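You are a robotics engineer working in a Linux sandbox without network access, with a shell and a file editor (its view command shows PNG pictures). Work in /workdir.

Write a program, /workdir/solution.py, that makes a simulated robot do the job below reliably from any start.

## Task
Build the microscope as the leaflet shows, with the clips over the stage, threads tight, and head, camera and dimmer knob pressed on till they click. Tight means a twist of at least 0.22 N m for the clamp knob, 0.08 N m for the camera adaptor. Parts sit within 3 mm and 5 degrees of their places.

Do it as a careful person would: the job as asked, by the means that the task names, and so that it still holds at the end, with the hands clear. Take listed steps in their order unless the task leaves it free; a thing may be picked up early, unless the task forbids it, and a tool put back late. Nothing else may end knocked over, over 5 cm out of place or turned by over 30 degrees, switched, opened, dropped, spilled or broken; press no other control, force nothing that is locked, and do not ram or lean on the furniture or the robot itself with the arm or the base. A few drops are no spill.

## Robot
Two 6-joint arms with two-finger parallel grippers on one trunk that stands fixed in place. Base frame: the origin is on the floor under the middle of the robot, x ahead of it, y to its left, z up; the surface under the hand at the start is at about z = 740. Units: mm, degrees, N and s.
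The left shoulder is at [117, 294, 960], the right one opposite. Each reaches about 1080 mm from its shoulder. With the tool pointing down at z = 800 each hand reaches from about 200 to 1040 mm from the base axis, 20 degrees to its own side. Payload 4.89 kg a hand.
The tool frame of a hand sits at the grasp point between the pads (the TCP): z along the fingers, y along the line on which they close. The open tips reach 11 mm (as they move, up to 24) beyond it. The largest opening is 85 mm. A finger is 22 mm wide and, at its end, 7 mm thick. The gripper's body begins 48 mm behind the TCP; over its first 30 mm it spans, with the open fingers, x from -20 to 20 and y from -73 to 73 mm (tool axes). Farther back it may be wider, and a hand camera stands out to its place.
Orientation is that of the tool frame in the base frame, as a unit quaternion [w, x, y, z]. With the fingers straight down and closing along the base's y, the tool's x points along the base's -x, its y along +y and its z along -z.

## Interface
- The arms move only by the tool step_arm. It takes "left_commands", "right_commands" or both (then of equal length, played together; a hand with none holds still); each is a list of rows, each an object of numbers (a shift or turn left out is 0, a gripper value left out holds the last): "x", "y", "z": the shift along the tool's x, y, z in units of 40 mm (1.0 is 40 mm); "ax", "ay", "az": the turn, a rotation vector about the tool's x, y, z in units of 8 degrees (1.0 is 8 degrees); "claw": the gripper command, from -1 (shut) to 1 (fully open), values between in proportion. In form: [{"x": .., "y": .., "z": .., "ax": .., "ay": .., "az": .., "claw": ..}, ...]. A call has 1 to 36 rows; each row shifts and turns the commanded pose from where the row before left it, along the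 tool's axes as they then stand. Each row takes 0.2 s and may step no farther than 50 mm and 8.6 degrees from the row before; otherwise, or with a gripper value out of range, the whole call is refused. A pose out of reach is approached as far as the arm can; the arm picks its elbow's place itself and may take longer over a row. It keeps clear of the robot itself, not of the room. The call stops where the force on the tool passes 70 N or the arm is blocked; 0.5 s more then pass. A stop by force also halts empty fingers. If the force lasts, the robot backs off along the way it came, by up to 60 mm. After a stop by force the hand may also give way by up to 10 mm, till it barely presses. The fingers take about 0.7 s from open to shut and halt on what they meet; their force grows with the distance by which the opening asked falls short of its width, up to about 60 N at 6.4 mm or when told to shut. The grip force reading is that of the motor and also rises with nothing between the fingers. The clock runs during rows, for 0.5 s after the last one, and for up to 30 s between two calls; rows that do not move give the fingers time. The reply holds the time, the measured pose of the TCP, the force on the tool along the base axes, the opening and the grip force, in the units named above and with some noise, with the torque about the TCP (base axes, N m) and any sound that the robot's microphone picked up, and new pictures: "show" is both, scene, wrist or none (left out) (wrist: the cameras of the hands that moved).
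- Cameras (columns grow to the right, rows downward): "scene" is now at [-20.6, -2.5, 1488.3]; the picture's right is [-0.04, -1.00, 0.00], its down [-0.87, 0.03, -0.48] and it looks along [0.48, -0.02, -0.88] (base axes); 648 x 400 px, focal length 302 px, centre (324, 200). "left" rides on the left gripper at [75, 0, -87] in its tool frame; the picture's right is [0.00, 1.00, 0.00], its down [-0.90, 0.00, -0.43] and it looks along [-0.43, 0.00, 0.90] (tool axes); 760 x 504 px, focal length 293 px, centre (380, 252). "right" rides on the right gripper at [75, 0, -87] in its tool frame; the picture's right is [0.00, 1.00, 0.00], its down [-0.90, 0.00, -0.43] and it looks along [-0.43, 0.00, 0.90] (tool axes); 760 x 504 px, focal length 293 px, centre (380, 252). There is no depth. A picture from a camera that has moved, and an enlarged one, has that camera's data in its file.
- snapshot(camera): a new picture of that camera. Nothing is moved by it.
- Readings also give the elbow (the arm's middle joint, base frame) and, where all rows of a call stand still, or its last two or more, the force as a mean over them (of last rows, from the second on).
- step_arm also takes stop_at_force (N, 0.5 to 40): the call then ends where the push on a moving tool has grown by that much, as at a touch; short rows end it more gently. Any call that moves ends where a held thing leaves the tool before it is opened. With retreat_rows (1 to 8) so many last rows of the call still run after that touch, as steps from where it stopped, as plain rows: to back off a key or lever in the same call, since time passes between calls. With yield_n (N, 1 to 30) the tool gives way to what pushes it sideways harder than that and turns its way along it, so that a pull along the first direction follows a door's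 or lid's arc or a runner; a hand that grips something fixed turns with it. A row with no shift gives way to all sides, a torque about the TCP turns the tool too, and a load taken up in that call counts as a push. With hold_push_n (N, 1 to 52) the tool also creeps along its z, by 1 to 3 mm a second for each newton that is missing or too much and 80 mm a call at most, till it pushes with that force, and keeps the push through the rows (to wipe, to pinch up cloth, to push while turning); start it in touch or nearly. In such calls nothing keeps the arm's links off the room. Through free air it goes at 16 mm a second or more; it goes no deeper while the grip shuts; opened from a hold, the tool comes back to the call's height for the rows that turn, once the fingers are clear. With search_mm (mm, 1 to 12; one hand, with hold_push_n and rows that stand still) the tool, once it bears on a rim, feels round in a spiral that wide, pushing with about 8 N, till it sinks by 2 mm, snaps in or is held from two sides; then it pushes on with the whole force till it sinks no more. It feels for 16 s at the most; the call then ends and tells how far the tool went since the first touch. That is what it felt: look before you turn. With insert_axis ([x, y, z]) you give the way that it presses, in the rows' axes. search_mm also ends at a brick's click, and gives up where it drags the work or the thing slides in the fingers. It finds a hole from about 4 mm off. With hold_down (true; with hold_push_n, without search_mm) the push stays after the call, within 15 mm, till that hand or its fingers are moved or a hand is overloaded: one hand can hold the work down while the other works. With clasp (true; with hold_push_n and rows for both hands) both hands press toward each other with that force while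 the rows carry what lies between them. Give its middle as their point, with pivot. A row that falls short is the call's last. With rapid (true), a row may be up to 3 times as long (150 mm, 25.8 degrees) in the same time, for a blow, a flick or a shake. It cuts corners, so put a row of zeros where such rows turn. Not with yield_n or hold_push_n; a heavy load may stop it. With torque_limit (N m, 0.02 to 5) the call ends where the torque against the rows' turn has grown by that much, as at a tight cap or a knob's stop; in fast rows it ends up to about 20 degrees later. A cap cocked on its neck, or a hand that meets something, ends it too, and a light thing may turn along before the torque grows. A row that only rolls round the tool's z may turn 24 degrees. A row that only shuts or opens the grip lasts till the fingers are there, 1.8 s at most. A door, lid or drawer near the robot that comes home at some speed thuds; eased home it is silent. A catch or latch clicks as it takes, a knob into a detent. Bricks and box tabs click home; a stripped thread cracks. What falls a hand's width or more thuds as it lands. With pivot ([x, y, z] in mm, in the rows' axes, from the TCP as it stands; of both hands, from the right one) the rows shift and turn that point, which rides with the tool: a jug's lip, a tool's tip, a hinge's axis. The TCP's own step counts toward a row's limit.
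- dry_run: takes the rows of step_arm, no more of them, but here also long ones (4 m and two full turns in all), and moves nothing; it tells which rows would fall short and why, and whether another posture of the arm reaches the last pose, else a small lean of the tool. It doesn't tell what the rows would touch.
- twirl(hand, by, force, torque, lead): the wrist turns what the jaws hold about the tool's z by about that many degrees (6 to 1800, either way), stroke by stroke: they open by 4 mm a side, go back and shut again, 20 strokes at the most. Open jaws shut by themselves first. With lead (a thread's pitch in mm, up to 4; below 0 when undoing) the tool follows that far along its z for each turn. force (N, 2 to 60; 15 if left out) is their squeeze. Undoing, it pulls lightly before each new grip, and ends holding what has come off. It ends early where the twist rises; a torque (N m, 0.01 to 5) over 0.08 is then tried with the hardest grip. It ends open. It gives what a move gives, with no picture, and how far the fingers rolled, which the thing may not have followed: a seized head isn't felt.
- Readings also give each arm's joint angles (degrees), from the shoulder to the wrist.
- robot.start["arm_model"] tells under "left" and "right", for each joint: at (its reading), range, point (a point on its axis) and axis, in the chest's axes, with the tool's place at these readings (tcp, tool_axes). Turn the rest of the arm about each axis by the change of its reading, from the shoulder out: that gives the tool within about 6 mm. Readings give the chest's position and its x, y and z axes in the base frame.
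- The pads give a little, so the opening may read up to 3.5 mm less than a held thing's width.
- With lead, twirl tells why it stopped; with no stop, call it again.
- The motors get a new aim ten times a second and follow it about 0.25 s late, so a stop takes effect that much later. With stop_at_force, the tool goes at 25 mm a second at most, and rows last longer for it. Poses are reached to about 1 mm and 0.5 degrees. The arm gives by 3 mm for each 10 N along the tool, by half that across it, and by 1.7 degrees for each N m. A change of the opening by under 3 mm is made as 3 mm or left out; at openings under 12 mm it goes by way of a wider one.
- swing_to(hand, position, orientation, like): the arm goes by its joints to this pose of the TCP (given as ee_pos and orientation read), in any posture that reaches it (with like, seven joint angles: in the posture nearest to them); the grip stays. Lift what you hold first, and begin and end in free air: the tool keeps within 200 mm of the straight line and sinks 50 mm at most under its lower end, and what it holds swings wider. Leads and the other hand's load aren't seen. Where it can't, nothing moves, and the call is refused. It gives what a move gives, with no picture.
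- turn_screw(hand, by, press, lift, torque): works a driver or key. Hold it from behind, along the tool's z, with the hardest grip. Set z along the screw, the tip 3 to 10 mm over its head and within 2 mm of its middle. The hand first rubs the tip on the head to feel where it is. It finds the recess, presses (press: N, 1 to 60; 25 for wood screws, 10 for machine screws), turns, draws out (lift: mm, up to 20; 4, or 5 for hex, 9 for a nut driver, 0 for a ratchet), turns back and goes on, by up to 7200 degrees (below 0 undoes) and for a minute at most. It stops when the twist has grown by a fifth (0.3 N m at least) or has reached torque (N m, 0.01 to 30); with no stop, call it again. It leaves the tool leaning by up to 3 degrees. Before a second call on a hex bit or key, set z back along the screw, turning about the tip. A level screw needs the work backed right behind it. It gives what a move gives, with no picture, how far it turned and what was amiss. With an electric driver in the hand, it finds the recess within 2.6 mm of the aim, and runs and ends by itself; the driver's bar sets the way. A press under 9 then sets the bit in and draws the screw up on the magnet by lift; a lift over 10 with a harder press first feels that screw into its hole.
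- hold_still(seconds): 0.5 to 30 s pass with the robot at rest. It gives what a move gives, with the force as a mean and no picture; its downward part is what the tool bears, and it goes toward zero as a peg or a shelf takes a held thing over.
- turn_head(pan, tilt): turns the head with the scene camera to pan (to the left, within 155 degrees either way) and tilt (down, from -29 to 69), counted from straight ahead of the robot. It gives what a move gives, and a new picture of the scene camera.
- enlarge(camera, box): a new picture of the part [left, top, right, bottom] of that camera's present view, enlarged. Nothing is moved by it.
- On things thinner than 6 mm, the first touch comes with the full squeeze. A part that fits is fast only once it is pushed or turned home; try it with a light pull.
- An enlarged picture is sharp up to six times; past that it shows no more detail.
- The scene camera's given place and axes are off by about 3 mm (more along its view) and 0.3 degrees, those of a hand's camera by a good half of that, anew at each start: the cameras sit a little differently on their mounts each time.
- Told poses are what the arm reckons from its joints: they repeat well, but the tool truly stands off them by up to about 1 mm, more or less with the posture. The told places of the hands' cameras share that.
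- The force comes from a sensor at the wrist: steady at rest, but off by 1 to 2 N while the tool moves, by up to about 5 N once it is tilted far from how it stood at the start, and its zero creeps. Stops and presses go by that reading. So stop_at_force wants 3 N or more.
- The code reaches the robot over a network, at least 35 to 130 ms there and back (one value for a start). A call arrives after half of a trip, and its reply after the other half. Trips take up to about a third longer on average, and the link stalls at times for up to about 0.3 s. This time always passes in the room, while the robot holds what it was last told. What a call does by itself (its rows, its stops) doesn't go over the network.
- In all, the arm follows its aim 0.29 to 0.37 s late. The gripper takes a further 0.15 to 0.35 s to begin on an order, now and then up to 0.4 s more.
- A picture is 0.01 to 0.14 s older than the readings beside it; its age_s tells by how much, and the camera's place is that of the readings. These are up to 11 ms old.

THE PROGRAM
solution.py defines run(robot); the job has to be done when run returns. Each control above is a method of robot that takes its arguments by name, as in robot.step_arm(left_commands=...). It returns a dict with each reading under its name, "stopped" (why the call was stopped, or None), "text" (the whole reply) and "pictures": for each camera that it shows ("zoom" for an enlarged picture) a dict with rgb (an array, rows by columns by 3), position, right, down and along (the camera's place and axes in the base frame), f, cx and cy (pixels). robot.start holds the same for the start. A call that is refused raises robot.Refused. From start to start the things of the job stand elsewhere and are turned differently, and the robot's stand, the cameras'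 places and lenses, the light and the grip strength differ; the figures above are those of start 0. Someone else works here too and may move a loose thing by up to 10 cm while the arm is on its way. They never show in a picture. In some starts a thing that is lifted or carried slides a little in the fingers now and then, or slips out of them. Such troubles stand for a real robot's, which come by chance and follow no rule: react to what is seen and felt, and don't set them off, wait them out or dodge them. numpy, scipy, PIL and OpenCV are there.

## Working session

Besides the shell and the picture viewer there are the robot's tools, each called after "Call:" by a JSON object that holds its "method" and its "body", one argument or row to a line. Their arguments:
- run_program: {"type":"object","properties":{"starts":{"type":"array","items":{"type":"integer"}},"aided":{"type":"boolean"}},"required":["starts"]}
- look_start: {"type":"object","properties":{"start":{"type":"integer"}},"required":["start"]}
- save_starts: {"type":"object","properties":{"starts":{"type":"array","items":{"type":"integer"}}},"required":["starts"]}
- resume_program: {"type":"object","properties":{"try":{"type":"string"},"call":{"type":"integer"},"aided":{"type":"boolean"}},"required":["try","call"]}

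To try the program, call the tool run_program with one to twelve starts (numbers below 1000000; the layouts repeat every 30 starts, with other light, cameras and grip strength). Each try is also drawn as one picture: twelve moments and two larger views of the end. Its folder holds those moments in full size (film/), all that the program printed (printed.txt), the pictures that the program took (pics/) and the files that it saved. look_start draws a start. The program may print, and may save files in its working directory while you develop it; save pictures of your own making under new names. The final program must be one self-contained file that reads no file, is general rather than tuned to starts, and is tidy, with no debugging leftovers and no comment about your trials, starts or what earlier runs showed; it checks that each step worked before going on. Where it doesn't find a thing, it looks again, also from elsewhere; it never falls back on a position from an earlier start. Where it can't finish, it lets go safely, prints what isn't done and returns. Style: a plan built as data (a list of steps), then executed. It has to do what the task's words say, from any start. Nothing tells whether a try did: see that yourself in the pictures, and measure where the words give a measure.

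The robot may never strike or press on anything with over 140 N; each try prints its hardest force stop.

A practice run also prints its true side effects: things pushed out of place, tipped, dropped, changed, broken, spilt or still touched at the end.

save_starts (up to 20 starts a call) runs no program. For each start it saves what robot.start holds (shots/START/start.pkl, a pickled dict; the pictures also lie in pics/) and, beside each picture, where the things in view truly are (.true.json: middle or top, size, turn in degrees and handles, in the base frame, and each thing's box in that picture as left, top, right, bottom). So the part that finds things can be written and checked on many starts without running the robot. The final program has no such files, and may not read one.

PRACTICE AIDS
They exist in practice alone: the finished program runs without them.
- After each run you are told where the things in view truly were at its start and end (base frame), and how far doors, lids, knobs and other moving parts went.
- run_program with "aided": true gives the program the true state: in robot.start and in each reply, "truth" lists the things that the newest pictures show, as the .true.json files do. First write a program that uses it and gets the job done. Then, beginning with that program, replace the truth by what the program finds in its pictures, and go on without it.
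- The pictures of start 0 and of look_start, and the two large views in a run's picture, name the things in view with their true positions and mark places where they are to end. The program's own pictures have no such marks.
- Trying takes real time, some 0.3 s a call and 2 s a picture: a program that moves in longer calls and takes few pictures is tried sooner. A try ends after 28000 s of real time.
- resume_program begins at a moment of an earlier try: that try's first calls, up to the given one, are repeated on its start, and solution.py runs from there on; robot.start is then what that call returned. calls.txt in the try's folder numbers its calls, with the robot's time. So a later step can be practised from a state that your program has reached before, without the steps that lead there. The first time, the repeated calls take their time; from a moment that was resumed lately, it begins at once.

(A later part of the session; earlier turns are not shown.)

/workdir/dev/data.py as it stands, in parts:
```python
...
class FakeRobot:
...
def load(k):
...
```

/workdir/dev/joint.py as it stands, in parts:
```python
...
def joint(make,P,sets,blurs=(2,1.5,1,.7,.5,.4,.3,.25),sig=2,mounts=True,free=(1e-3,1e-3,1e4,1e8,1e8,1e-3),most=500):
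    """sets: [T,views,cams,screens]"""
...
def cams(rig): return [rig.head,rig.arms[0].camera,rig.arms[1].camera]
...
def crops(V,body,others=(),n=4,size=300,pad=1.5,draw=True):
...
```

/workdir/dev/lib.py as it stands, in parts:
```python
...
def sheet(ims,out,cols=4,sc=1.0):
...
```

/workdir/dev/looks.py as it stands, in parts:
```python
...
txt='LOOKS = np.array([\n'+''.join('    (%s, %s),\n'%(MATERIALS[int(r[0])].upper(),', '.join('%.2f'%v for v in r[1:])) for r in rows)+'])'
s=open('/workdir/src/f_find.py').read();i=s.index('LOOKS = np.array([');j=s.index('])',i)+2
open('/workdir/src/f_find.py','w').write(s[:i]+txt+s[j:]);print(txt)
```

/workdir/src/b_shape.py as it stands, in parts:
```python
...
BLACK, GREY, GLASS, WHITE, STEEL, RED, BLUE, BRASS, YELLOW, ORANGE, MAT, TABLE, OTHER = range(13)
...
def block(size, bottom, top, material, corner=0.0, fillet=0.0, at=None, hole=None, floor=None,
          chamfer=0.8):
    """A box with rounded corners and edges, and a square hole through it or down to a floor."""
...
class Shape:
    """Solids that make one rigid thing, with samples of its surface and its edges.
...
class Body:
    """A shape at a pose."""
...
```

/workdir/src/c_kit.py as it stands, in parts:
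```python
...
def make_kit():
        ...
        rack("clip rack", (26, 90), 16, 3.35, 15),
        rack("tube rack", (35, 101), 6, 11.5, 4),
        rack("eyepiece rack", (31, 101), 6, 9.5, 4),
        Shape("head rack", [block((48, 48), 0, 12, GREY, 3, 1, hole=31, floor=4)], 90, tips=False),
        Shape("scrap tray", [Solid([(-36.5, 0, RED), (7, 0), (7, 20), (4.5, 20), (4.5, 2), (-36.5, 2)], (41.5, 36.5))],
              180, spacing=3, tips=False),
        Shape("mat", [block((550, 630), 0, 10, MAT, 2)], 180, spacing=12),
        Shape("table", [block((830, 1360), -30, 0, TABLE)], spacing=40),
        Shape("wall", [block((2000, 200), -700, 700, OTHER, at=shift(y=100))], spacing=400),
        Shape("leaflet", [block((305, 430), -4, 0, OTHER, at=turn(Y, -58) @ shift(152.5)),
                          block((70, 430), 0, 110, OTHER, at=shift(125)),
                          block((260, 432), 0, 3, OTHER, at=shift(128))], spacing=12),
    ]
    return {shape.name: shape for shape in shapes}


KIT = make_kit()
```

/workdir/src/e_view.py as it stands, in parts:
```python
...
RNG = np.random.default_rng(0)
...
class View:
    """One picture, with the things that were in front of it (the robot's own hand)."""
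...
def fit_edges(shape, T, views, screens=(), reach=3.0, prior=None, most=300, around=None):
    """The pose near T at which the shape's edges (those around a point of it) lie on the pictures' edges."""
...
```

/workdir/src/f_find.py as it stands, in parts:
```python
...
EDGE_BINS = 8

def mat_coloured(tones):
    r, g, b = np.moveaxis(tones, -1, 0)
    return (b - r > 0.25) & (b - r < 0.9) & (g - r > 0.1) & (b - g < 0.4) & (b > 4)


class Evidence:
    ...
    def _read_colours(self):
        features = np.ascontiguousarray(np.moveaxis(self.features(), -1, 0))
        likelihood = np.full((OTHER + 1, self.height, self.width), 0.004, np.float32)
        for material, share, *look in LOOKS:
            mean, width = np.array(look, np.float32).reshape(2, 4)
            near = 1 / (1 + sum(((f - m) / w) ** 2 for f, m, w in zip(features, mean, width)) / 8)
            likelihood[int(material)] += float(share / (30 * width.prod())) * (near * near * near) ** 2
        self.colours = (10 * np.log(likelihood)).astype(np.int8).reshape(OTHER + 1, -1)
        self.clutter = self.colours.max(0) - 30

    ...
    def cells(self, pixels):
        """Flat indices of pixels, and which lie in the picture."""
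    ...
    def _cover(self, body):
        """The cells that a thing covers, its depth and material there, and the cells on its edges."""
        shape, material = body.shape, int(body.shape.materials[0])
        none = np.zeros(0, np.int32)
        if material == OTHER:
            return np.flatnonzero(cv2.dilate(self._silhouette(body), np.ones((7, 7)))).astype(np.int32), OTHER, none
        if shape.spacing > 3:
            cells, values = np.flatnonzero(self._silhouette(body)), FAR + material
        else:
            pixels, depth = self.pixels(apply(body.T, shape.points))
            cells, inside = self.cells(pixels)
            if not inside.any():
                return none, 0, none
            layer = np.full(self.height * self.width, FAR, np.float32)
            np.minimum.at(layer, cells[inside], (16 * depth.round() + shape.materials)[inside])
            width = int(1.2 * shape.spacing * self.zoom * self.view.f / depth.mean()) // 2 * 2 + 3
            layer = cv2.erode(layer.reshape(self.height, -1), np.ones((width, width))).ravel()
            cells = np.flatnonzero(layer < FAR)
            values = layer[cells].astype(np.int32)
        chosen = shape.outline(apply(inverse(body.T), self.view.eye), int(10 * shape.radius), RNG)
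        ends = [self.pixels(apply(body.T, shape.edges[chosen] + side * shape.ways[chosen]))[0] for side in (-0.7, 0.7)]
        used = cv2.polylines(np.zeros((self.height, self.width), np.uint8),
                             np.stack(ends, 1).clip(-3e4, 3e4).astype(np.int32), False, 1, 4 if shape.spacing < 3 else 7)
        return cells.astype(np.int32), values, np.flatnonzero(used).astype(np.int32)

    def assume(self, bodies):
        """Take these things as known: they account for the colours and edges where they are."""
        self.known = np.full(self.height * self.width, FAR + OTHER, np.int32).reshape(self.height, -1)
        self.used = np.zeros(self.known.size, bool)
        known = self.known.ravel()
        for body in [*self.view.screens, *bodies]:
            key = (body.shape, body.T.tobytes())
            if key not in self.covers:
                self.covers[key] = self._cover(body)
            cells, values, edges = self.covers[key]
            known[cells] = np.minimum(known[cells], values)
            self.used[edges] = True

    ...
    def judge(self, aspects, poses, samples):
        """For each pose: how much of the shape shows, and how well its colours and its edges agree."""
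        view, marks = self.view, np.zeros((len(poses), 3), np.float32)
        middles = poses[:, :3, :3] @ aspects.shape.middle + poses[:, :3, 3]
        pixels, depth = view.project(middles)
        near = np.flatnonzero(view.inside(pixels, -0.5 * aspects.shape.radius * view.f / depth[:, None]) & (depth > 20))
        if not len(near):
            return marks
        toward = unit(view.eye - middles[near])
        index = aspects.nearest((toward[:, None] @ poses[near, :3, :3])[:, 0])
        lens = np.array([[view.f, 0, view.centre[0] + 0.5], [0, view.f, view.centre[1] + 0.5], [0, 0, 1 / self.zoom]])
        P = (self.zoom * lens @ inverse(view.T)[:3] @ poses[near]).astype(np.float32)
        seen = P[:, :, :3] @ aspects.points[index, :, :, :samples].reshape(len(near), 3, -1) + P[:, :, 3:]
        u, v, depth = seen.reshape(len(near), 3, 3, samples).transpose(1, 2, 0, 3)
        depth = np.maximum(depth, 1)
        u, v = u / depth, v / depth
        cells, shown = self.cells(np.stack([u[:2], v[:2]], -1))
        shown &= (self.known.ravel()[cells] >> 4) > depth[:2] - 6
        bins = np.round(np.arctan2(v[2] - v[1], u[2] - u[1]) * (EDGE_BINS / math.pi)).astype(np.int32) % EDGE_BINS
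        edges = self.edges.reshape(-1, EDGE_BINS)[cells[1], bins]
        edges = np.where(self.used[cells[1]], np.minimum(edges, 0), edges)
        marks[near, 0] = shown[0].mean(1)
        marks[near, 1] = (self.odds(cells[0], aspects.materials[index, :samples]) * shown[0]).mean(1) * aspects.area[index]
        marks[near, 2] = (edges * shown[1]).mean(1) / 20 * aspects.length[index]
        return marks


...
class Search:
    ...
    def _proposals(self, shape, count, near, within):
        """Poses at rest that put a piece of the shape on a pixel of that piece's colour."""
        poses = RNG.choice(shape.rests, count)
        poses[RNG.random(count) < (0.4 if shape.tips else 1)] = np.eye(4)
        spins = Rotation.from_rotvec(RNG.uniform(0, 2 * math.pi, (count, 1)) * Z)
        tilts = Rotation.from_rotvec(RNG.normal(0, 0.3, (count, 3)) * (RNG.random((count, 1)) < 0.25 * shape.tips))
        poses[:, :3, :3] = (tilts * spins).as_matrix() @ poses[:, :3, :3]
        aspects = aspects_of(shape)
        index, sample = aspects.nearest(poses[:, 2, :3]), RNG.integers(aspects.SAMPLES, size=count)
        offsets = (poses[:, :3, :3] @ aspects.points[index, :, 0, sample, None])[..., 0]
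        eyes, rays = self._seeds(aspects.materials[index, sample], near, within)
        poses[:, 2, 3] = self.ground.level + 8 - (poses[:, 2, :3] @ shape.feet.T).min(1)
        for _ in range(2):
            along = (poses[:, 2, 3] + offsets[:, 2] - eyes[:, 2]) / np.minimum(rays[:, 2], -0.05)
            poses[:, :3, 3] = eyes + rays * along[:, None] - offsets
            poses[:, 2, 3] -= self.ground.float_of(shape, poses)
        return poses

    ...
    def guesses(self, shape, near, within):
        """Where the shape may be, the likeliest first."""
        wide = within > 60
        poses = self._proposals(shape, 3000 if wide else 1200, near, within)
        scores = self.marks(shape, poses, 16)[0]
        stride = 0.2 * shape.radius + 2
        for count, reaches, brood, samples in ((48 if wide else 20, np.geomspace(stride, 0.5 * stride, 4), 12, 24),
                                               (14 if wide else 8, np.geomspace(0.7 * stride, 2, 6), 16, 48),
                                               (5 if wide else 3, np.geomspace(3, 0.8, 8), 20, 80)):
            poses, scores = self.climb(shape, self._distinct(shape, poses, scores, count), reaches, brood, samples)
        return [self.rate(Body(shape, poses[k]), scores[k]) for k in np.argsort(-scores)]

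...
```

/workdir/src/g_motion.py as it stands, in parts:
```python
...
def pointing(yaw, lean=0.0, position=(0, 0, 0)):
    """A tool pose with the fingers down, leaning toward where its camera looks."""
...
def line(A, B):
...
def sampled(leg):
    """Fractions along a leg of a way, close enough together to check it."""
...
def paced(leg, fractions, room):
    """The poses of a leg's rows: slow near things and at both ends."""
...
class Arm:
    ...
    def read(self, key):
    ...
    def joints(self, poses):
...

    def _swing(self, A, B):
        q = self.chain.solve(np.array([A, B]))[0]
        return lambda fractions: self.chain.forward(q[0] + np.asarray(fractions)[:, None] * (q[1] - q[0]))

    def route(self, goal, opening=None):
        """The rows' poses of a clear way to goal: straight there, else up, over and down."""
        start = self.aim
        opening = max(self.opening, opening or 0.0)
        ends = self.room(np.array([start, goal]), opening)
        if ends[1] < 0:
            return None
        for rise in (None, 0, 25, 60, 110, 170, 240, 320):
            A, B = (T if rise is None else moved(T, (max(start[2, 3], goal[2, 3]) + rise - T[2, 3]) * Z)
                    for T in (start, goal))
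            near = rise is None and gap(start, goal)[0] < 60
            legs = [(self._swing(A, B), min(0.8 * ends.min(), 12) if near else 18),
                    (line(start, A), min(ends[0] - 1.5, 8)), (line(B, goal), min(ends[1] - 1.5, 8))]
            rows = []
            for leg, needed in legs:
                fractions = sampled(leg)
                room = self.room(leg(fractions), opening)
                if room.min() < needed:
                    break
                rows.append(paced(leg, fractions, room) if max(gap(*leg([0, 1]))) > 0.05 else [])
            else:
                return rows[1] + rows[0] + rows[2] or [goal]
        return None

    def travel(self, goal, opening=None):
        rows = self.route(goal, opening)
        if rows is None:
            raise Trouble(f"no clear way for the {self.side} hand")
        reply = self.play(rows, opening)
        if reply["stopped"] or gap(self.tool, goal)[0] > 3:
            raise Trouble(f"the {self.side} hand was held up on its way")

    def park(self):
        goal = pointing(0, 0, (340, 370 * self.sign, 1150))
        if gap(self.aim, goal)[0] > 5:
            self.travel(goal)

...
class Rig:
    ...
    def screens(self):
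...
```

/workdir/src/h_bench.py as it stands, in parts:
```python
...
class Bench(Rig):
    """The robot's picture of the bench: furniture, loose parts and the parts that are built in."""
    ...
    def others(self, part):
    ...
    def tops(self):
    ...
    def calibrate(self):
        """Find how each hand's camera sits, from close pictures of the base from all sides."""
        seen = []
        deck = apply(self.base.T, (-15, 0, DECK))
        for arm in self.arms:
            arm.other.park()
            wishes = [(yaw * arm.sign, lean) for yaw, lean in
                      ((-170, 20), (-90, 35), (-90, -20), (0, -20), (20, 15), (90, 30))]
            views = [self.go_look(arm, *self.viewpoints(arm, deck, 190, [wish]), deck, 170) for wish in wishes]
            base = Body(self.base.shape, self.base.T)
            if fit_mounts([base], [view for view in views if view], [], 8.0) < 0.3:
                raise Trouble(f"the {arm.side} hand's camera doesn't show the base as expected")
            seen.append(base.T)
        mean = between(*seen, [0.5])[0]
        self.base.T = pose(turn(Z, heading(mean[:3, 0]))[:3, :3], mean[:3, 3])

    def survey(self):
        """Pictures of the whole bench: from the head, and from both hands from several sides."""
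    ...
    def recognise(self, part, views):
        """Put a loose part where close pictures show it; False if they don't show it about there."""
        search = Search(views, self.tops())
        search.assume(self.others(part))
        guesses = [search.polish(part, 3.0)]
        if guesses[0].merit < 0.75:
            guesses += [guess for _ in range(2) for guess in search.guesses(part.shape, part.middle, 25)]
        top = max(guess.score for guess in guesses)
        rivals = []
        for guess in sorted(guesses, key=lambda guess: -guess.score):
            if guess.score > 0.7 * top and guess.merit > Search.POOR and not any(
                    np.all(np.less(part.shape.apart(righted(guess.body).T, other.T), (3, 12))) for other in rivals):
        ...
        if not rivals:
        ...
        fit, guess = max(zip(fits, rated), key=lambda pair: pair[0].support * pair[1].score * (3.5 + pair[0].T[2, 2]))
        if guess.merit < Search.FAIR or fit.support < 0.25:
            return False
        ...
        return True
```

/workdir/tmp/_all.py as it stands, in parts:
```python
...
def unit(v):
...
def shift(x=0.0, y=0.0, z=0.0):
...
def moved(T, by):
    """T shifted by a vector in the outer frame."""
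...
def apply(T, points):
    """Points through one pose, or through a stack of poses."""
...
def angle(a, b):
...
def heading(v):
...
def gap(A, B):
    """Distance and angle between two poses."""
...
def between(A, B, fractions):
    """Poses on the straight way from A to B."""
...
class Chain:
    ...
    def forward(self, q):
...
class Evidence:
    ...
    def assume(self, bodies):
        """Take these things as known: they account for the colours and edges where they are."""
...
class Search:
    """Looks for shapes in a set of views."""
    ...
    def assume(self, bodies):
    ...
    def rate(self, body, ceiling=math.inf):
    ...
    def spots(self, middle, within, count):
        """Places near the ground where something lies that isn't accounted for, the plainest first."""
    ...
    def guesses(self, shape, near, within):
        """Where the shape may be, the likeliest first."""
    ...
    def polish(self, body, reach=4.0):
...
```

Call:
{"method": "run_program", "body": {
  "starts": [5,10,13,17],
  "aided": true
}}

```text
start 5: the program ran to its end; ended at 247 s after 108 calls; force stops 0; side effects: none; picture: runs/009_start5/film.png
truly, at the start (base frame, mm): stage plate middle [333.0, -52.0, 756.0], turned 136.0 degrees; stage clip middle [318.0, 137.0, 752.0], turned 23.0 degrees; stage clip middle [540.0, 118.0, 756.0], turned 111.0 degrees; long spacer middle [439.0, 173.0, 770.0], turned -10.0 degrees; short spacer middle [450.0, 282.0, 758.0], turned 84.0 degrees; ring light middle [566.0, 180.0, 764.0], turned -90.0 degrees; focus arm middle [567.0, 253.0, 768.0], turned -90.0 degrees; column washer middle [469.0, 85.0, 754.0], turned 6.0 degrees; zoom body middle [445.0, -171.0, 787.0], turned -90.0 degrees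; eye tube middle [388.0, -197.0, 769.0], turned 164.0 degrees; eyepiece middle [420.0, -245.0, 770.0], turned -90.0 degrees; eye cup middle [319.0, -347.0, 754.0], turned 32.0 degrees; eye tube middle [540.0, -223.0, 769.0], turned 61.0 degrees; eyepiece middle [508.0, -151.0, 768.0], turned 140.0 degrees; eye cup middle [313.0, -166.0, 756.0], turned 82.0 degrees; dimmer knob middle [465.0, -358.0, 750.0], turned -1.0 degrees
truly, at the end (base frame, mm): stage plate middle [333.0, -52.0, 756.0], turned 136.0 degrees; stage clip middle [318.0, 137.0, 752.0], turned 23.0 degrees; stage clip middle [540.0, 118.0, 756.0], turned 111.0 degrees; long spacer middle [439.0, 173.0, 770.0], turned -10.0 degrees; short spacer middle [450.0, 282.0, 758.0], turned 84.0 degrees; ring light middle [566.0, 180.0, 764.0], turned -90.0 degrees; focus arm middle [567.0, 253.0, 768.0], turned -90.0 degrees; column washer middle [469.0, 85.0, 754.0], turned 6.0 degrees; zoom body middle [445.0, -171.0, 787.0], turned -90.0 degrees; eye tube middle [388.0, -197.0, 769.0], turned 164.0 degrees; eyepiece middle [420.0, -245.0, 770.0], turned -90.0 degrees; eye cup middle [319.0, -347.0, 754.0], turned 32.0 degrees; eye tube middle [540.0, -223.0, 769.0], turned 61.0 degrees; eyepiece middle [508.0, -151.0, 768.0], turned 140.0 degrees; eye cup middle [313.0, -166.0, 756.0], turned 82.0 degrees; dimmer knob middle [465.0, -358.0, 750.0], turned -1.0 degrees

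start 10: the program crashed; ended at 62 s after 31 calls; force stops 0; side effects: none; picture: runs/009_start10/film.png
truly, at the start (base frame, mm): stage plate middle [262.0, 171.0, 756.0], turned 161.0 degrees; stage clip middle [549.0, 355.0, 756.0], turned -74.0 degrees; stage clip middle [310.0, 282.0, 756.0], turned 3.0 degrees; long spacer middle [360.0, 200.0, 770.0], turned -90.0 degrees; short spacer middle [435.0, 200.0, 758.0], turned -90.0 degrees; ring light middle [407.0, 275.0, 764.0], turned -77.0 degrees; focus arm middle [434.0, 388.0, 768.0], turned -115.0 degrees; column washer middle [520.0, 210.0, 754.0], turned 16.0 degrees; zoom body middle [341.0, -56.0, 787.0], turned -50.0 degrees; eye tube middle [442.0, -68.0, 769.0], turned 15.0 degrees; eyepiece middle [259.0, 17.0, 768.0], turned -134.0 degrees; eye cup middle [284.0, -136.0, 759.0], turned 106.0 degrees; eye tube middle [408.0, -272.0, 754.0], turned 172.0 degrees; eyepiece middle [591.0, -84.0, 768.0], turned -55.0 degrees; eye cup middle [232.0, -195.0, 759.0], turned -132.0 degrees; dimmer knob middle [200.0, -117.0, 750.0], turned -96.0 degrees
truly, at the end (base frame, mm): stage plate middle [262.0, 171.0, 756.0], turned 161.0 degrees; stage clip middle [549.0, 355.0, 756.0], turned -74.0 degrees; stage clip middle [310.0, 282.0, 756.0], turned 3.0 degrees; long spacer middle [360.0, 200.0, 770.0], turned -90.0 degrees; short spacer middle [435.0, 200.0, 758.0], turned -90.0 degrees; ring light middle [407.0, 275.0, 764.0], turned -77.0 degrees; focus arm middle [434.0, 388.0, 768.0], turned -115.0 degrees; column washer middle [520.0, 210.0, 754.0], turned 16.0 degrees; zoom body middle [341.0, -56.0, 787.0], turned -50.0 degrees; eye tube middle [442.0, -68.0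, 769.0], turned 15.0 degrees; eyepiece middle [259.0, 17.0, 768.0], turned -134.0 degrees; eye cup middle [284.0, -136.0, 759.0], turned 106.0 degrees; eye tube middle [408.0, -272.0, 754.0], turned 172.0 degrees; eyepiece middle [591.0, -84.0, 768.0], turned -55.0 degrees; eye cup middle [232.0, -195.0, 759.0], turned -132.0 degrees; dimmer knob middle [200.0, -117.0, 750.0], turned -96.0 degrees
Traceback (most recent call last):
  File "solution.py", line 1772, in run
    b.take_stock(names);print('stock',b.state['t'],b.furniture[0].T[:3,3]-b.base.T[:3,3],rotvec(b.furniture[0].T),file=f)
    ~~~~~~~~~~~~^^^^^^^
  File "solution.py", line 1683, in take_stock
    views = self.survey()
  File "solution.py", line 1660, in survey
    self.clear_the_view()
    ~~~~~~~~~~~~~~~~~~~^^
  File "solution.py", line 1587, in clear_the_view
    arm.park()
    ~~~~~~~~^^
  File "solution.py", line 1495, in park
    self.travel(goal)
    ~~~~~~~~~~~^^^^^^
  File "solution.py", line 1487, in travel
    raise Trouble(f"no clear way for the {self.side} hand")
<run_path>.Trouble: no clear way for the right hand

start 13: the program ran to its end; ended at 224 s after 107 calls; force stops 0; side effects: none; picture: runs/009_start13/film.png
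truly, at the start (base frame, mm): stage plate middle [380.0, 160.0, 756.0], turned -90.0 degrees; stage clip middle [381.0, 343.0, 753.0], turned -95.0 degrees; stage clip middle [465.0, 262.0, 756.0], turned -10.0 degrees; long spacer middle [460.0, 150.0, 770.0], turned -90.0 degrees; short spacer middle [535.0, 150.0, 758.0], turned -90.0 degrees; ring light middle [566.0, 230.0, 764.0], turned -90.0 degrees; focus arm middle [567.0, 303.0, 768.0], turned -90.0 degrees; column washer middle [461.0, 203.0, 754.0], turned 167.0 degrees; zoom body middle [445.0, -121.0, 787.0], turned -90.0 degrees; eye tube middle [367.0, -89.0, 769.0], turned -113.0 degrees; eyepiece middle [720.0, -134.0, 768.0], turned -76.0 degrees; eye cup middle [577.0, -232.0, 759.0], turned -121.0 degrees; eye tube middle [480.0, -255.0, 771.0], turned -90.0 degrees; eyepiece middle [638.0, -269.0, 768.0], turned -36.0 degrees; eye cup middle [360.0, -230.0, 759.0], turned -90.0 degrees; dimmer knob middle [310.0, -243.0, 752.0], turned -155.0 degrees
truly, at the end (base frame, mm): stage plate middle [380.0, 160.0, 756.0], turned -90.0 degrees; stage clip middle [381.0, 343.0, 753.0], turned -95.0 degrees; stage clip middle [465.0, 262.0, 756.0], turned -10.0 degrees; long spacer middle [460.0, 150.0, 770.0], turned -90.0 degrees; short spacer middle [535.0, 150.0, 758.0], turned -90.0 degrees; ring light middle [566.0, 230.0, 764.0], turned -90.0 degrees; focus arm middle [567.0, 303.0, 768.0], turned -90.0 degrees; column washer middle [461.0, 203.0, 754.0], turned 167.0 degrees; zoom body middle [445.0, -121.0, 787.0], turned -90.0 degrees; eye tube middle [367.0, -89.0, 769.0], turned -113.0 degrees; eyepiece middle [720.0, -134.0, 768.0], turned -76.0 degrees; eye cup middle [577.0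, -232.0, 759.0], turned -121.0 degrees; eye tube middle [480.0, -255.0, 771.0], turned -90.0 degrees; eyepiece middle [638.0, -269.0, 768.0], turned -36.0 degrees; eye cup middle [360.0, -230.0, 759.0], turned -90.0 degrees; dimmer knob middle [310.0, -243.0, 752.0], turned -155.0 degrees

start 17: the program ran to its end; ended at 207 s after 97 calls; force stops 0; side effects: none; picture: runs/009_start17/film.png
truly, at the start (base frame, mm): stage plate middle [380.0, 160.0, 756.0], turned -90.0 degrees; stage clip middle [373.0, 395.0, 746.0], turned -89.0 degrees; stage clip middle [326.0, 179.0, 753.0], turned -29.0 degrees; long spacer middle [460.0, -86.0, 770.0], turned 108.0 degrees; short spacer middle [499.0, 160.0, 758.0], turned -15.0 degrees; ring light middle [566.0, 230.0, 764.0], turned -90.0 degrees; focus arm middle [567.0, 303.0, 768.0], turned -90.0 degrees; column washer middle [446.0, 322.0, 754.0], turned 123.0 degrees; zoom body middle [700.0, -190.0, 787.0], turned -61.0 degrees; eye tube middle [331.0, 39.0, 769.0], turned 74.0 degrees; eyepiece middle [452.0, -163.0, 768.0], turned 123.0 degrees; eye cup middle [311.0, -150.0, 756.0], turned -78.0 degrees; eye tube middle [700.0, -270.0, 769.0], turned 26.0 degrees; eyepiece middle [516.0, -148.0, 768.0], turned -24.0 degrees; eye cup middle [314.0, -90.0, 757.0], turned -79.0 degrees; dimmer knob middle [585.0, 152.0, 757.0], turned -92.0 degrees
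truly, at the end (base frame, mm): stage plate middle [380.0, 160.0, 756.0], turned -90.0 degrees; stage clip middle [373.0, 395.0, 746.0], turned -89.0 degrees; stage clip middle [326.0, 179.0, 753.0], turned -29.0 degrees; long spacer middle [460.0, -86.0, 770.0], turned 108.0 degrees; short spacer middle [499.0, 160.0, 758.0], turned -15.0 degrees; ring light middle [566.0, 230.0, 764.0], turned -90.0 degrees; focus arm middle [567.0, 303.0, 768.0], turned -90.0 degrees; column washer middle [446.0, 322.0, 754.0], turned 123.0 degrees; zoom body middle [700.0, -190.0, 787.0], turned -61.0 degrees; eye tube middle [331.0, 39.0, 769.0], turned 74.0 degrees; eyepiece middle [452.0, -163.0, 768.0], turned 123.0 degrees; eye cup middle [311.0, -150.0, 756.0], turned -78.0 degrees; eye tube middle [700.0, -270.0, 769.0], turned 26.0 degrees; eyepiece middle [516.0, -148.0, 768.0], turned -24.0 degrees; eye cup middle [314.0, -90.0, 757.0], turned -79.0 degrees; dimmer knob middle [585.0, 152.0, 757.0], turned -92.0 degrees
```

```bash
cd /workdir; for k in 5 10 13 17; do echo == $k; grep -v -E "^(head|focus|ring|zoom|stage plate|long|short|clamp|column|camera \[|eye tube|eyepiece|eye cup)" runs/009_start$k/log.txt; done; tail -3 runs/009_start10/calls.txt | cut -c1-300
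```

```text
== 5
base [496.66 -29.13 750.21] [-0.14 -0.06  0.11] 8.8
left 6 0.59 [ 0.76  1.45 -2.73] [ 0.1  -0.   -0.07] (array([495.  , -26.16, 749.22]), array([-0.19, -0.02, -0.14]))
right 6 0.5 [-0.59  2.29  4.01] [ 0.34 -0.13  0.03] (array([494.16, -25.52, 749.6 ]), array([ 0.09, -0.04,  0.05]))
cal 61.5
scene 4 0.62 [-1.06 -0.15  1.66] [-0.11 -0.15  0.26]
stock 195.8 [100.54   0.23 -10.17] [ 0.06  0.07 -0.08]
camera adaptor [ 653.4  -323.49  762.34] 90
dimmer knob [ 464.15 -359.08  748.47] 88
stage clip [540.67 117.89 754.65] 93
close camera adaptor True [ 653.1  -324.05  763.31] 91 [1.16 1.08] 0.4 213.8
close eye cup True [ 312.29 -167.11  756.03] 33 [0.74 1.14] 0.4 221.3
close eye cup True [ 318.24 -348.    753.93] 21 [0.44 2.95] 0.3 226.4
close dimmer knob True [ 463.83 -358.64  749.91] 93 [1.54 4.88] 0.4 232.3
close stage clip True [540.52 118.1  754.98] 90 [0.41 2.69] 0.5 243.0
== 10
base [396.18  78.8  751.11] [ 0.1  -0.21 -0.02] 9.0
left 6 0.64 [-0.76 -0.13  0.05] [ 0.08 -0.1  -0.11] (array([394.18,  75.71, 749.11]), array([ 0.09,  0.19, -0.11]))
right 6 0.47 [0.13 2.09 2.94] [ 0.01  0.03 -0.13] (array([396.17,  75.39, 749.22]), array([-0.25, -0.02,  0.24]))
cal 62.0
== 13
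base [498.5   23.6  746.45] [-0.01 -0.17 -0.16] 8.8
left 6 0.58 [ 0.45 -0.77  0.75] [ 0.17  0.03 -0.01] (array([495.1 ,  24.25, 749.33]), array([ 0.22, -0.09,  0.09]))
right 6 0.63 [-0.82  0.7   1.35] [ 0.02 -0.01 -0.25] (array([494.02,  23.54, 748.92]), array([-0.05, -0.1 , -0.12]))
cal 60.5
scene 4 0.61 [0.84 0.49 1.17] [-0.05 -0.08 -0.07]
stock 174.2 [100.49  -0.21 -10.12] [-0.02  0.07 -0.12]
camera adaptor [ 512.24 -147.26  763.25] 89
dimmer knob [ 308.04 -243.7   751.13] 34
stage clip [465.83 262.12 754.79] 78
stage clip [382.92 341.16 751.66] 10
close eye cup True [ 575.84 -233.41  758.58] 0 [0.3  0.38] 0.3 185.6
close eye cup True [ 358.81 -231.33  758.79] 0 [0.46 0.26] 0.4 191.5
close camera adaptor True [ 512.09 -147.31  763.87] 90 [0.63 1.13] 0.5 199.3
close dimmer knob True [ 308.49 -243.97  751.62] 36 [0.72 2.68] 0.3 205.7
close stage clip True [465.57 261.56 755.81] 90 [ 1.2  13.44] 0.6 214.9
close stage clip True [381.04 342.47 752.74] 18 [2.53 9.96] 0.4 220.3
== 17
base [496.52  22.04 749.62] [-0.04  0.01 -0.01] 9.4
left 6 0.56 [ 1.29  0.22 -3.36] [ 0.05  0.01 -0.01] (array([495.65,  26.38, 748.76]), array([ 0.35,  0.09, -0.09]))
right 6 0.61 [-0.31  0.38 -1.5 ] [ 0.13 -0.08 -0.06] (array([496.55,  24.87, 749.31]), array([0.14, 0.02, 0.08]))
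cal 62.6
scene 4 0.65 [-1.57 -1.25  0.61] [-0.12 -0.13  0.06]
stock 117.7 [100.53   0.08  -9.87] [0.03 0.03 0.  ]
camera adaptor [ 362.76 -253.09  763.41] 90
dimmer knob [585.54 153.06 757.15] 1
stage clip [326.95 179.49 752.27] 19
stage clip [374.67 396.84 747.09] 92
close camera adaptor True [ 363.08 -253.22  763.35] 90 [0.35 1.1 ] 0.4 150.7
close dimmer knob True [585.65 153.12 757.15] 1 [0.13 1.56] 0.3 161.5
close eye cup True [ 313.04 -150.51  755.65] 28 [0.65 1.08] 0.5 171.7
close stage clip False [326.95 179.49 752.27] 19 [0. 0.] 0.5 181.9
close eye cup True [315.84 -90.32 756.25] 36 [  1.68 176.86] 0.7 191.8
close stage clip True [373.71 396.26 746.16] 91 [1.46 2.79] 0.4 202.5
29 59.0 s enlarge
30 62.0 s step_arm
31 62.1 s enlarge
```

View /workdir/runs/009_start10/film.png

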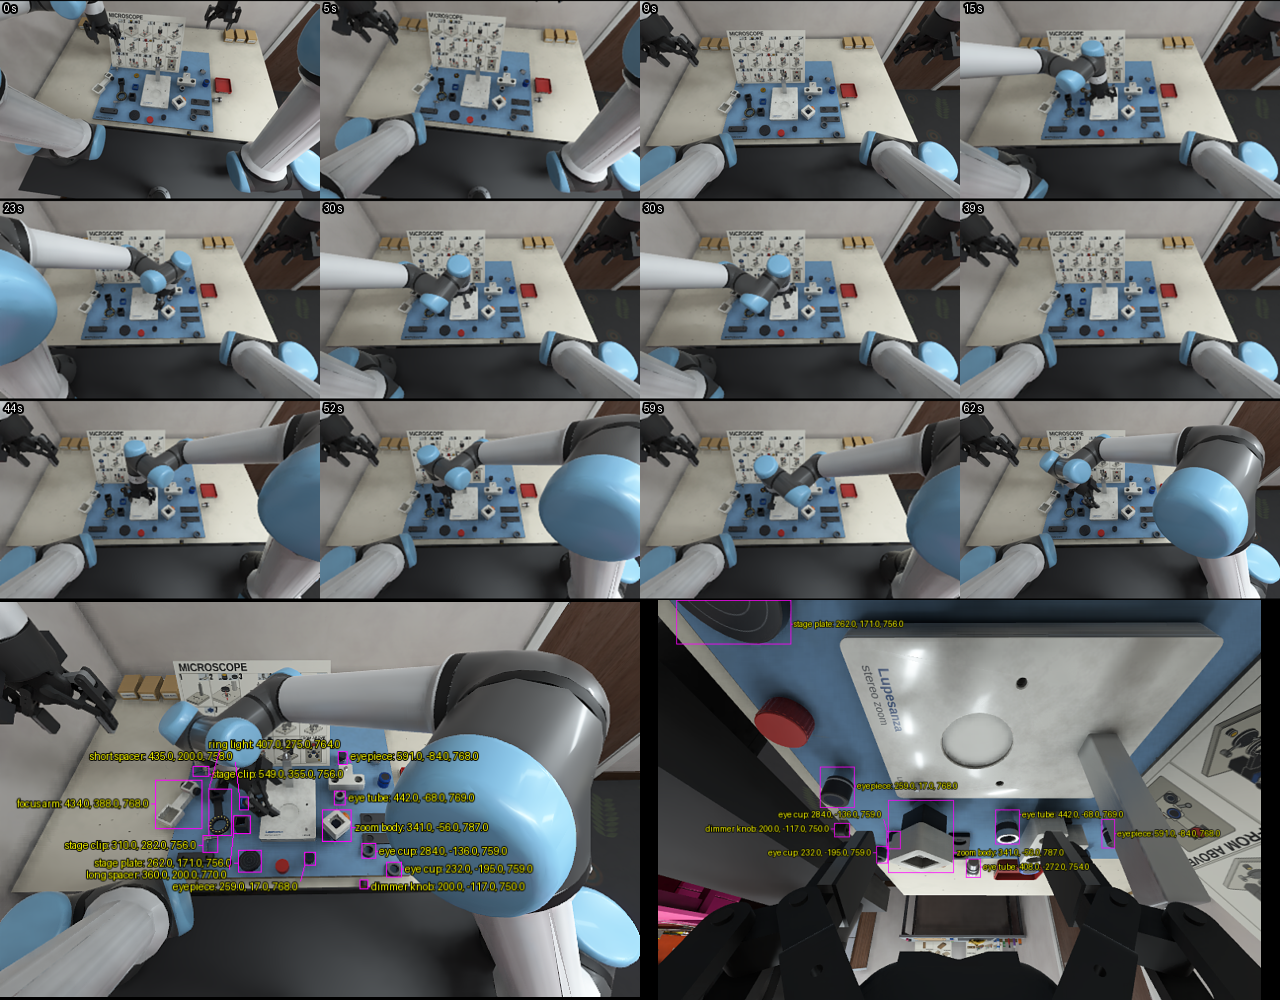

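```bash
cd /workdir && python - <<'E'
s=open('/workdir/src/g_motion.py').read()
old=s[s.index("    def _swing(self"):s.index("    def travel(self")]
new='''    def _swing(self, A, B):
        q = self.joints(np.array([A, B]))
        return lambda fractions: self.chain.forward(q[0] + np.asarray(fractions)[:, None] * (q[1] - q[0]))

    def _detours(self, start, goal):
        """Stops to try on the way: none, then ever higher above both ends, then to any side as well."""
        yield start, goal
        top = max(start[2, 3], goal[2, 3])
        for rise in (0, 25, 60, 110, 170, 240, 320):
            yield tuple(moved(T, (top + rise - T[2, 3]) * Z) for T in (start, goal))
        for _ in range(25):
            A, B = (moved(T, RNG.uniform(0, 130) * unit(Z - RNG.integers(3) * T[:3, 2])) for T in (start, goal))
            via = between(start, goal, [RNG.uniform()])[0]
            yield A, pointing(heading(-via[:3, 0]), 0, (*via[:2, 3] + RNG.normal(0, 100, 2), top + RNG.uniform(0, 200))), B

    def route(self, goal, opening=None):
        """The rows' poses of a clear way to goal, or None. Near its ends it may pass as close as they are."""
        ends = np.array([self.aim, goal])
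        opening = max(self.opening, opening or 0.0)
        room_at_ends = self.room(ends, opening)
        if room_at_ends[1] < 0:
            return None
        for stops in self._detours(*ends):
            legs = [(line(ends[0], stops[0]), 0.05), *((self._swing(*pair), 0.25) for pair in zip(stops, stops[1:])),
                    (line(stops[-1], goal), 0.05)]
            rows = {}
            for k in sorted(range(len(legs)), key=lambda k: -legs[k][1]):
                leg, widening = legs[k]
                fractions = sampled(leg)
                poses = leg(fractions)
                room = self.room(poses, opening)
                away = np.linalg.norm(poses[:, None, :3, 3] - ends[:, :3, 3], axis=2) + 60 * np.linalg.norm(
                    poses[:, None, :3, :3] - ends[:, :3, :3], axis=(2, 3))
                if (room < np.minimum(18, (np.minimum(0.7 * room_at_ends, room_at_ends - 1) + widening * away).min(1))).any():
                    break
                rows[k] = paced(leg, fractions, room) if max(gap(poses[0], poses[-1])) > 0.05 else []
            else:
                return [T for k in sorted(rows) for T in rows[k]] or [goal]
        return None

'''
s=s.replace(old,new)
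s=s.replace("goal = pointing(0, 0, (340, 370 * self.sign, 1150))","goal = pointing(0, 0, (340, 400 * self.sign, 1150))")
open('/workdir/src/g_motion.py','w').write(s)
s=open('/workdir/src/c_kit.py').read()
s=s.replace('''        Shape("wall",''','''        Shape("unseen parts", [block((830, 1360), 0, 90, OTHER)], spacing=200),
        Shape("wall",''')
open('/workdir/src/c_kit.py','w').write(s)
s=open('/workdir/src/h_bench.py').read()
s=s.replace('''        seen = []
        deck''','''        seen, self.loose = [], [Body(KIT["unseen parts"], self.furniture[1].T)]
        deck''')
s=s.replace('''        views = self.survey()
        first''','''        self.loose = [Body(KIT["unseen parts"], self.furniture[1].T)]
        views = self.survey()
        first''')
open('/workdir/src/h_bench.py','w').write(s)
E
cat >> dev/joint.py <<'E'
def callog(k,run='009'):
    L=pickle.load(open(f'/workdir/runs/{run}_start{k}/log.pkl','rb'))
    b=Bench(FakeRobot(pickle.load(open(f'/workdir/shots/{k}/start.pkl','rb'))));cs={c.name:c for c in cams(b)};V=[]
    for c,m in zip(cams(b),L['mounts']): c.mount=m
    for l in L['views']:
        b.state.update(l['state']);T=l['told']
        V.append(View(dict(rgb=l['rgb'],along=T[:3,2],down=T[:3,1],position=T[:3,3],f=l['f'],cx=l['centre'][0]+.5,cy=l['centre'][1]+.5),cs[l['cam']],b.screens()))
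    for n,T in L['bodies']:
        x=Body(KIT[n],T)
        if n=='base': b.built['base']=x
        elif KIT[n].tips and KIT[n].spacing<=3: b.loose.append(x)
        else: b.furniture.append(x)
    return b,V,L
E
cat > dev/t.py <<'E'
exec(open('/workdir/dev/joint.py').read())
ims=[]
b,V,L=callog(17)
for n,T0,T,ix in L['close']:
    if n=='stage clip' and gap(T0,T)[0]==0:
        p=[x for x in b.loose if np.allclose(x.T,T)][0];vs=[V[i] for i in ix];S=Search(vs,b.tops());S.assume(b.others(p))
        for g in [S.polish(p,3)]+S.guesses(p.shape,p.middle,25):
            f=fit_edges(p.shape,g.body.T,vs,[],2.5);print(round(g.merit,2),round(g.score),round(angle(g.body.T[:3,2],Z)),'->',round(f.support,2),round(S.rate(Body(p.shape,f.T)).merit,2),apply(f.T,p.shape.middle),round(angle(f.T[:3,2],Z)))
        p.T=fit_edges(p.shape,p.T,vs,[],2.5).T
        ims+=crops(vs,p,size=330)+crops(vs,p,size=330,draw=False)
b,V,L=callog(5);s=KIT['stage clip'];p=Body(s,shift(*(np.array([318,137,752])-s.middle)))
ims+=crops(V[13:L['n0']],p,size=330,n=8,draw=False)
print(L['n0']);S=Search(V[13:L['n0']],b.tops());S.assume(b.bodies);print(S.spots(b.middle,450,6))
for r in range(3):
  for g in S.guesses(s,p.middle,25):
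    f=fit_edges(s,g.body.T,V[13:L['n0']],[],2.5);print(round(g.merit,2),round(g.score),round(g.views,1),round(angle(g.body.T[:3,2],Z)),'->',round(f.support,2),round(S.rate(Body(s,f.T)).merit,2),apply(f.T,s.middle),round(angle(f.T[:3,2],Z)))
sheet(ims,'tmp/a.png',4)
E
python dev/t.py
```

```text
0.37 1978 18 -> 0.25 0.31 [326.15 180.02 752.25] 18
0.07 310 0 -> 0.13 0.03 [306.92 170.62 757.46] 4
0.05 230 97 -> 0.1 0.03 [331.63 175.35 773.65] 95
0.05 212 9 -> 0.09 -0.02 [331.37 185.2  768.21] 6
39
[[ 314.12  151.38  746.35]
 [ 446.12 -139.62  755.91]
 [ 617.12 -154.62  755.91]
 [ 422.12 -229.62  762.19]
 [ 437.12  172.38  755.91]
 [ 626.12  250.38  755.91]]
0.03 1179 10.0 98 -> 0.17 0.01 [308.16 135.57 754.92] 101
0.01 327 10.0 78 -> 0.17 -0.01 [318.02 137.14 752.38] 84
-0.02 -671 9.7 58 -> 0.24 -0.02 [296.53 157.15 760.52] 54
0.03 1243 10.0 91 -> 0.16 -0.02 [309.84 135.   752.27] 93
0.03 1216 10.0 83 -> 0.19 0.03 [318.45 138.04 747.55] 94
-0.05 -1942 10.0 75 -> 0.13 -0.07 [320.35 153.27 764.86] 77
0.04 1713 10.0 92 -> 0.23 0.08 [319.33 137.74 750.  ] 118
0.02 733 10.0 83 -> 0.23 0.03 [308.78 137.21 743.99] 62
-0.03 -1142 10.0 87 -> 0.12 -0.07 [321.23 146.12 754.89] 83
```

View /workdir/tmp/a.png

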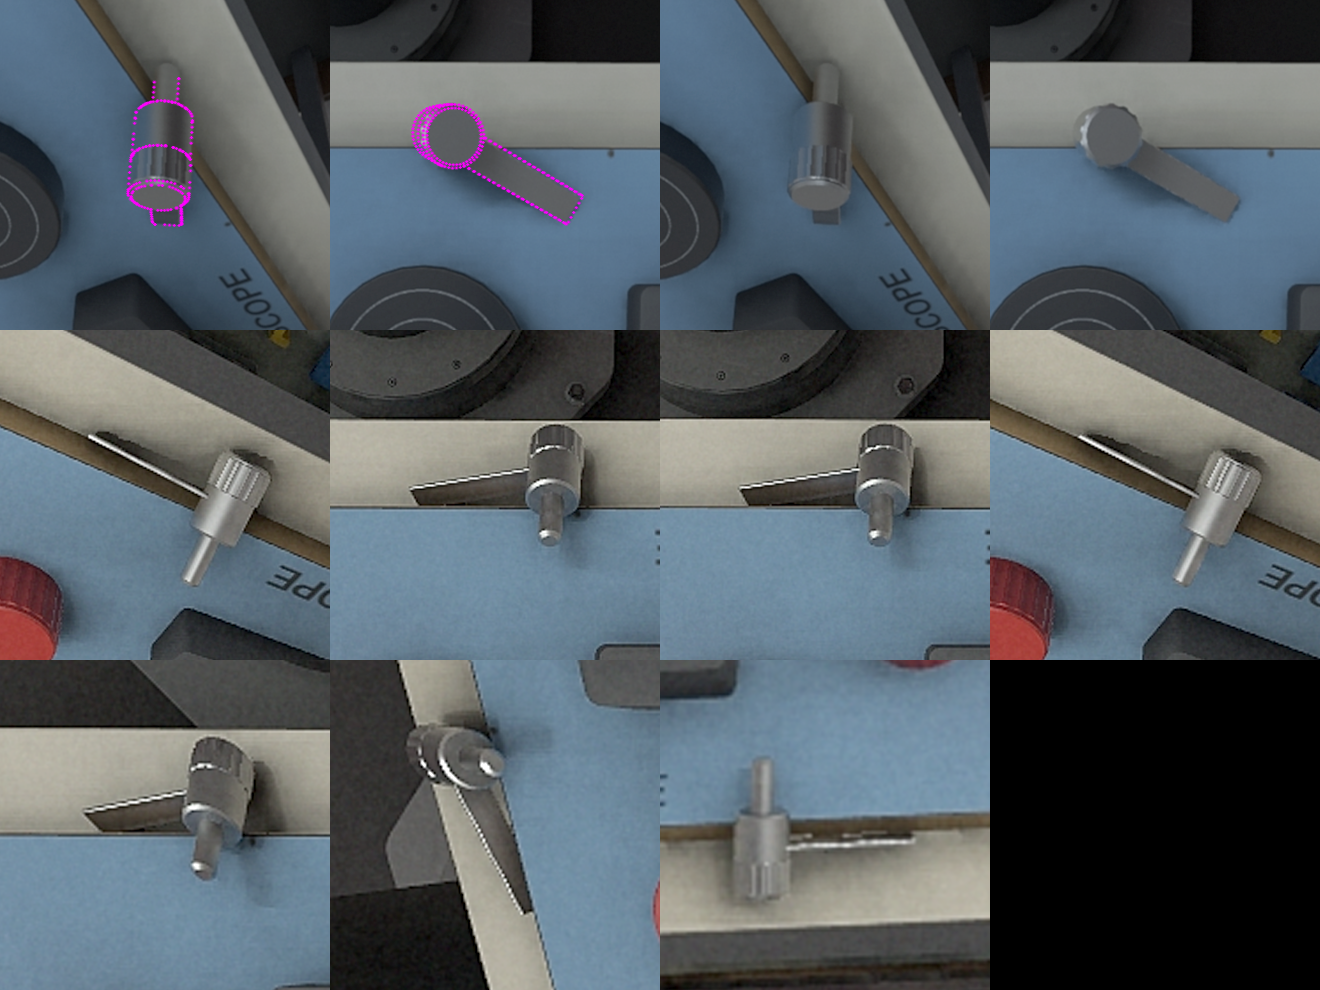

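```bash
cd /workdir && python - <<'E'
s=open('/workdir/src/f_find.py').read()
s=s.replace("""        self.colours = (10 * np.log(likelihood))""","""        likelihood[STEEL] += 0.02 + 0.1 * likelihood[[BLACK, GREY]].sum(0)      # it mirrors what is round it
        self.colours = (10 * np.log(likelihood))""")
old=s[s.index("        used = cv2.polylines("):s.index("    def assume(self, bodies):\n        \"\"\"Take")]
new='''        lines, bins = np.stack(ends, 1).clip(-3e4, 3e4).astype(np.int32), edge_bins(*(ends[1] - ends[0]).T)
        used = np.zeros(self.height * self.width, np.uint8)
        for k in set(bins):
            alike = sum(1 << (int(k) + more) % EDGE_BINS for more in (-1, 0, 1))
            used |= cv2.polylines(np.zeros((self.height, self.width), np.uint8), lines[bins == k], False, alike,
                                  4 if shape.spacing < 3 else 6).ravel()
        return cells.astype(np.int32), values, np.flatnonzero(used).astype(np.int32), used[used > 0]

'''
s=s.replace(old,new)
s=s.replace("astype(np.int32), OTHER, none\n","astype(np.int32), OTHER, none, 0\n").replace("return none, 0, none\n","return none, 0, none, 0\n")
s=s.replace("self.used = np.zeros(self.known.size, bool)","self.used = np.zeros(self.known.size, np.uint8)")
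s=s.replace("cells, values, edges = self.covers[key]","cells, values, edges, directions = self.covers[key]").replace("self.used[edges] = True","self.used[edges] |= directions")
s=s.replace("        bins = np.round(np.arctan2(v[2] - v[1], u[2] - u[1]) * (EDGE_BINS / math.pi)).astype(np.int32) % EDGE_BINS\n","        bins = edge_bins(u[2] - u[1], v[2] - v[1])\n")
s=s.replace("np.where(self.used[cells[1]], np.minimum","np.where((self.used[cells[1]] >> bins) & 1, np.minimum")
s=s.replace('''def mat_coloured(''','''def edge_bins(right, down):
    return np.round(np.arctan2(down, right) * (EDGE_BINS / math.pi)).astype(np.int32) % EDGE_BINS


def mat_coloured(''')
s=s.replace("RNG.normal(0, 0.3, (count, 3)) * (RNG.random((count, 1)) < 0.25 * shape.tips))","RNG.normal(0, 0.4, (count, 3)) * (RNG.random((count, 1)) < 0.4 * shape.tips))")
s=s.replace("3000 if wide else 1200","3000 if wide else 2000").replace("(48 if wide else 20,","(48 if wide else 30,").replace("(14 if wide else 8,","(14 if wide else 10,").replace("(5 if wide else 3,","(5 if wide else 4,")
open('/workdir/src/f_find.py','w').write(s)
s=open('/workdir/src/h_bench.py').read()
s=s.replace("guess.merit < Search.FAIR or fit.support < 0.25","guess.merit < 0.12 or fit.support < 0.18")
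open('/workdir/src/h_bench.py','w').write(s)
E
export OMP_NUM_THREADS=1; python dev/t.py | tail -22;  python dev/det.py 0 2 3 5 6 7 > tmp/o1 & python dev/det.py 8 10 13 14 16 17 19 > tmp/o2; wait; cat tmp/o1 tmp/o2
```

```text
0.14 677 163 -> 0.15 0.16 [330.07 185.06 771.16] 169
0.17 656 56 -> 0.11 0.22 [326.57 175.53 771.01] 53
0.1 504 39 -> 0.1 0.09 [325.45 184.92 751.99] 30
39
[[ 314.12  151.38  746.35]
 [ 449.12 -136.62  755.91]
 [ 617.12 -154.62  755.91]
 [ 437.12  172.38  755.91]
 [ 422.12 -229.62  762.19]
 [ 626.12  250.38  755.91]]
0.08 3509 10.0 104 -> 0.35 0.19 [319.19 136.84 751.67] 128
0.08 3112 10.0 81 -> 0.18 0.05 [310.74 137.53 748.24] 74
0.06 2566 10.0 158 -> 0.17 0.07 [318.02 136.62 754.72] 156
0.03 1343 9.6 53 -> 0.24 0.05 [296.68 157.74 760.33] 54
0.09 3417 10.0 90 -> 0.17 0.09 [308.47 137.32 749.26] 86
0.07 2888 10.0 90 -> 0.25 0.15 [319.27 137.23 750.5 ] 122
0.06 2404 9.7 120 -> 0.22 0.1 [307.75 158.12 768.12] 127
0.01 310 10.0 89 -> 0.1 -0.01 [321.38 146.12 756.32] 89
0.08 3216 10.0 92 -> 0.25 0.15 [319.28 137.29 750.42] 121
0.08 3143 10.0 75 -> 0.2 0.07 [312.09 137.68 747.16] 62
-0.0 -8 10.0 91 -> 0.09 -0.04 [323.27 145.28 761.28] 84
-0.01 -569 10.0 56 -> 0.18 -0.02 [304.62 144.76 765.74] 53
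0 3 38 24 [] [('column washer', 0.49), ('stage clip', 0.3), ('stage clip', 0.19)]
2 3 30 24 [('stage clip', 2, 108, 90)] [('stage clip', 0.41), ('stage clip', 0.24)]
3 2 25 24 [] [('eye cup', 0.49), ('eyepiece', 0.34), ('stage clip', 0.31), ('stage clip', 0.27)]
5 2 40 24 [('stage clip', 8, 76, 128)] [('dimmer knob', 0.48), ('stage clip', 0.35), ('eyepiece', 0.33), ('stage clip', 0.08)]
6 3 28 24 [] [('stage clip', 0.33), ('dimmer knob', 0.45), ('stage clip', 0.2)]
7 2 23 24 [('zoom body', 12, 3, 0)] [('stage clip', 0.38), ('eyepiece', 0.41), ('stage clip', 0.38), ('eyepiece', 0.34)]
8 3 51 24 [] [('stage clip', 0.39), ('stage clip', 0.33)]
10 3 16 24 [('dimmer knob', 558, 94, 90), ('ring light', 3, 19, 0)] [('eye tube', 0.38), ('stage clip', 0.32), ('stage clip', 0.37), ('dimmer knob', 0.33)]
13 2 20 24 [] [('eye tube', 0.46), ('stage clip', 0.4), ('dimmer knob', 0.43), ('stage clip', 0.33)]
14 2 21 24 [] [('eye tube', 0.48), ('camera adaptor', 0.45), ('stage clip', 0.36), ('stage clip', 0.35)]
16 3 24 24 [] [('stage clip', 0.36), ('dimmer knob', 0.43), ('stage clip', 0.24)]
17 3 22 24 [('long spacer', 3, 179, 0)] [('eye cup', 0.5), ('stage clip', 0.5), ('eye cup', 0.48), ('stage clip', 0.26)]
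19 3 28 24 [('long spacer', 2, 180, 0), ('zoom body', 10, 1, 0)] [('eyepiece', 0.41), ('stage clip', 0.37), ('stage clip', 0.38)]
```

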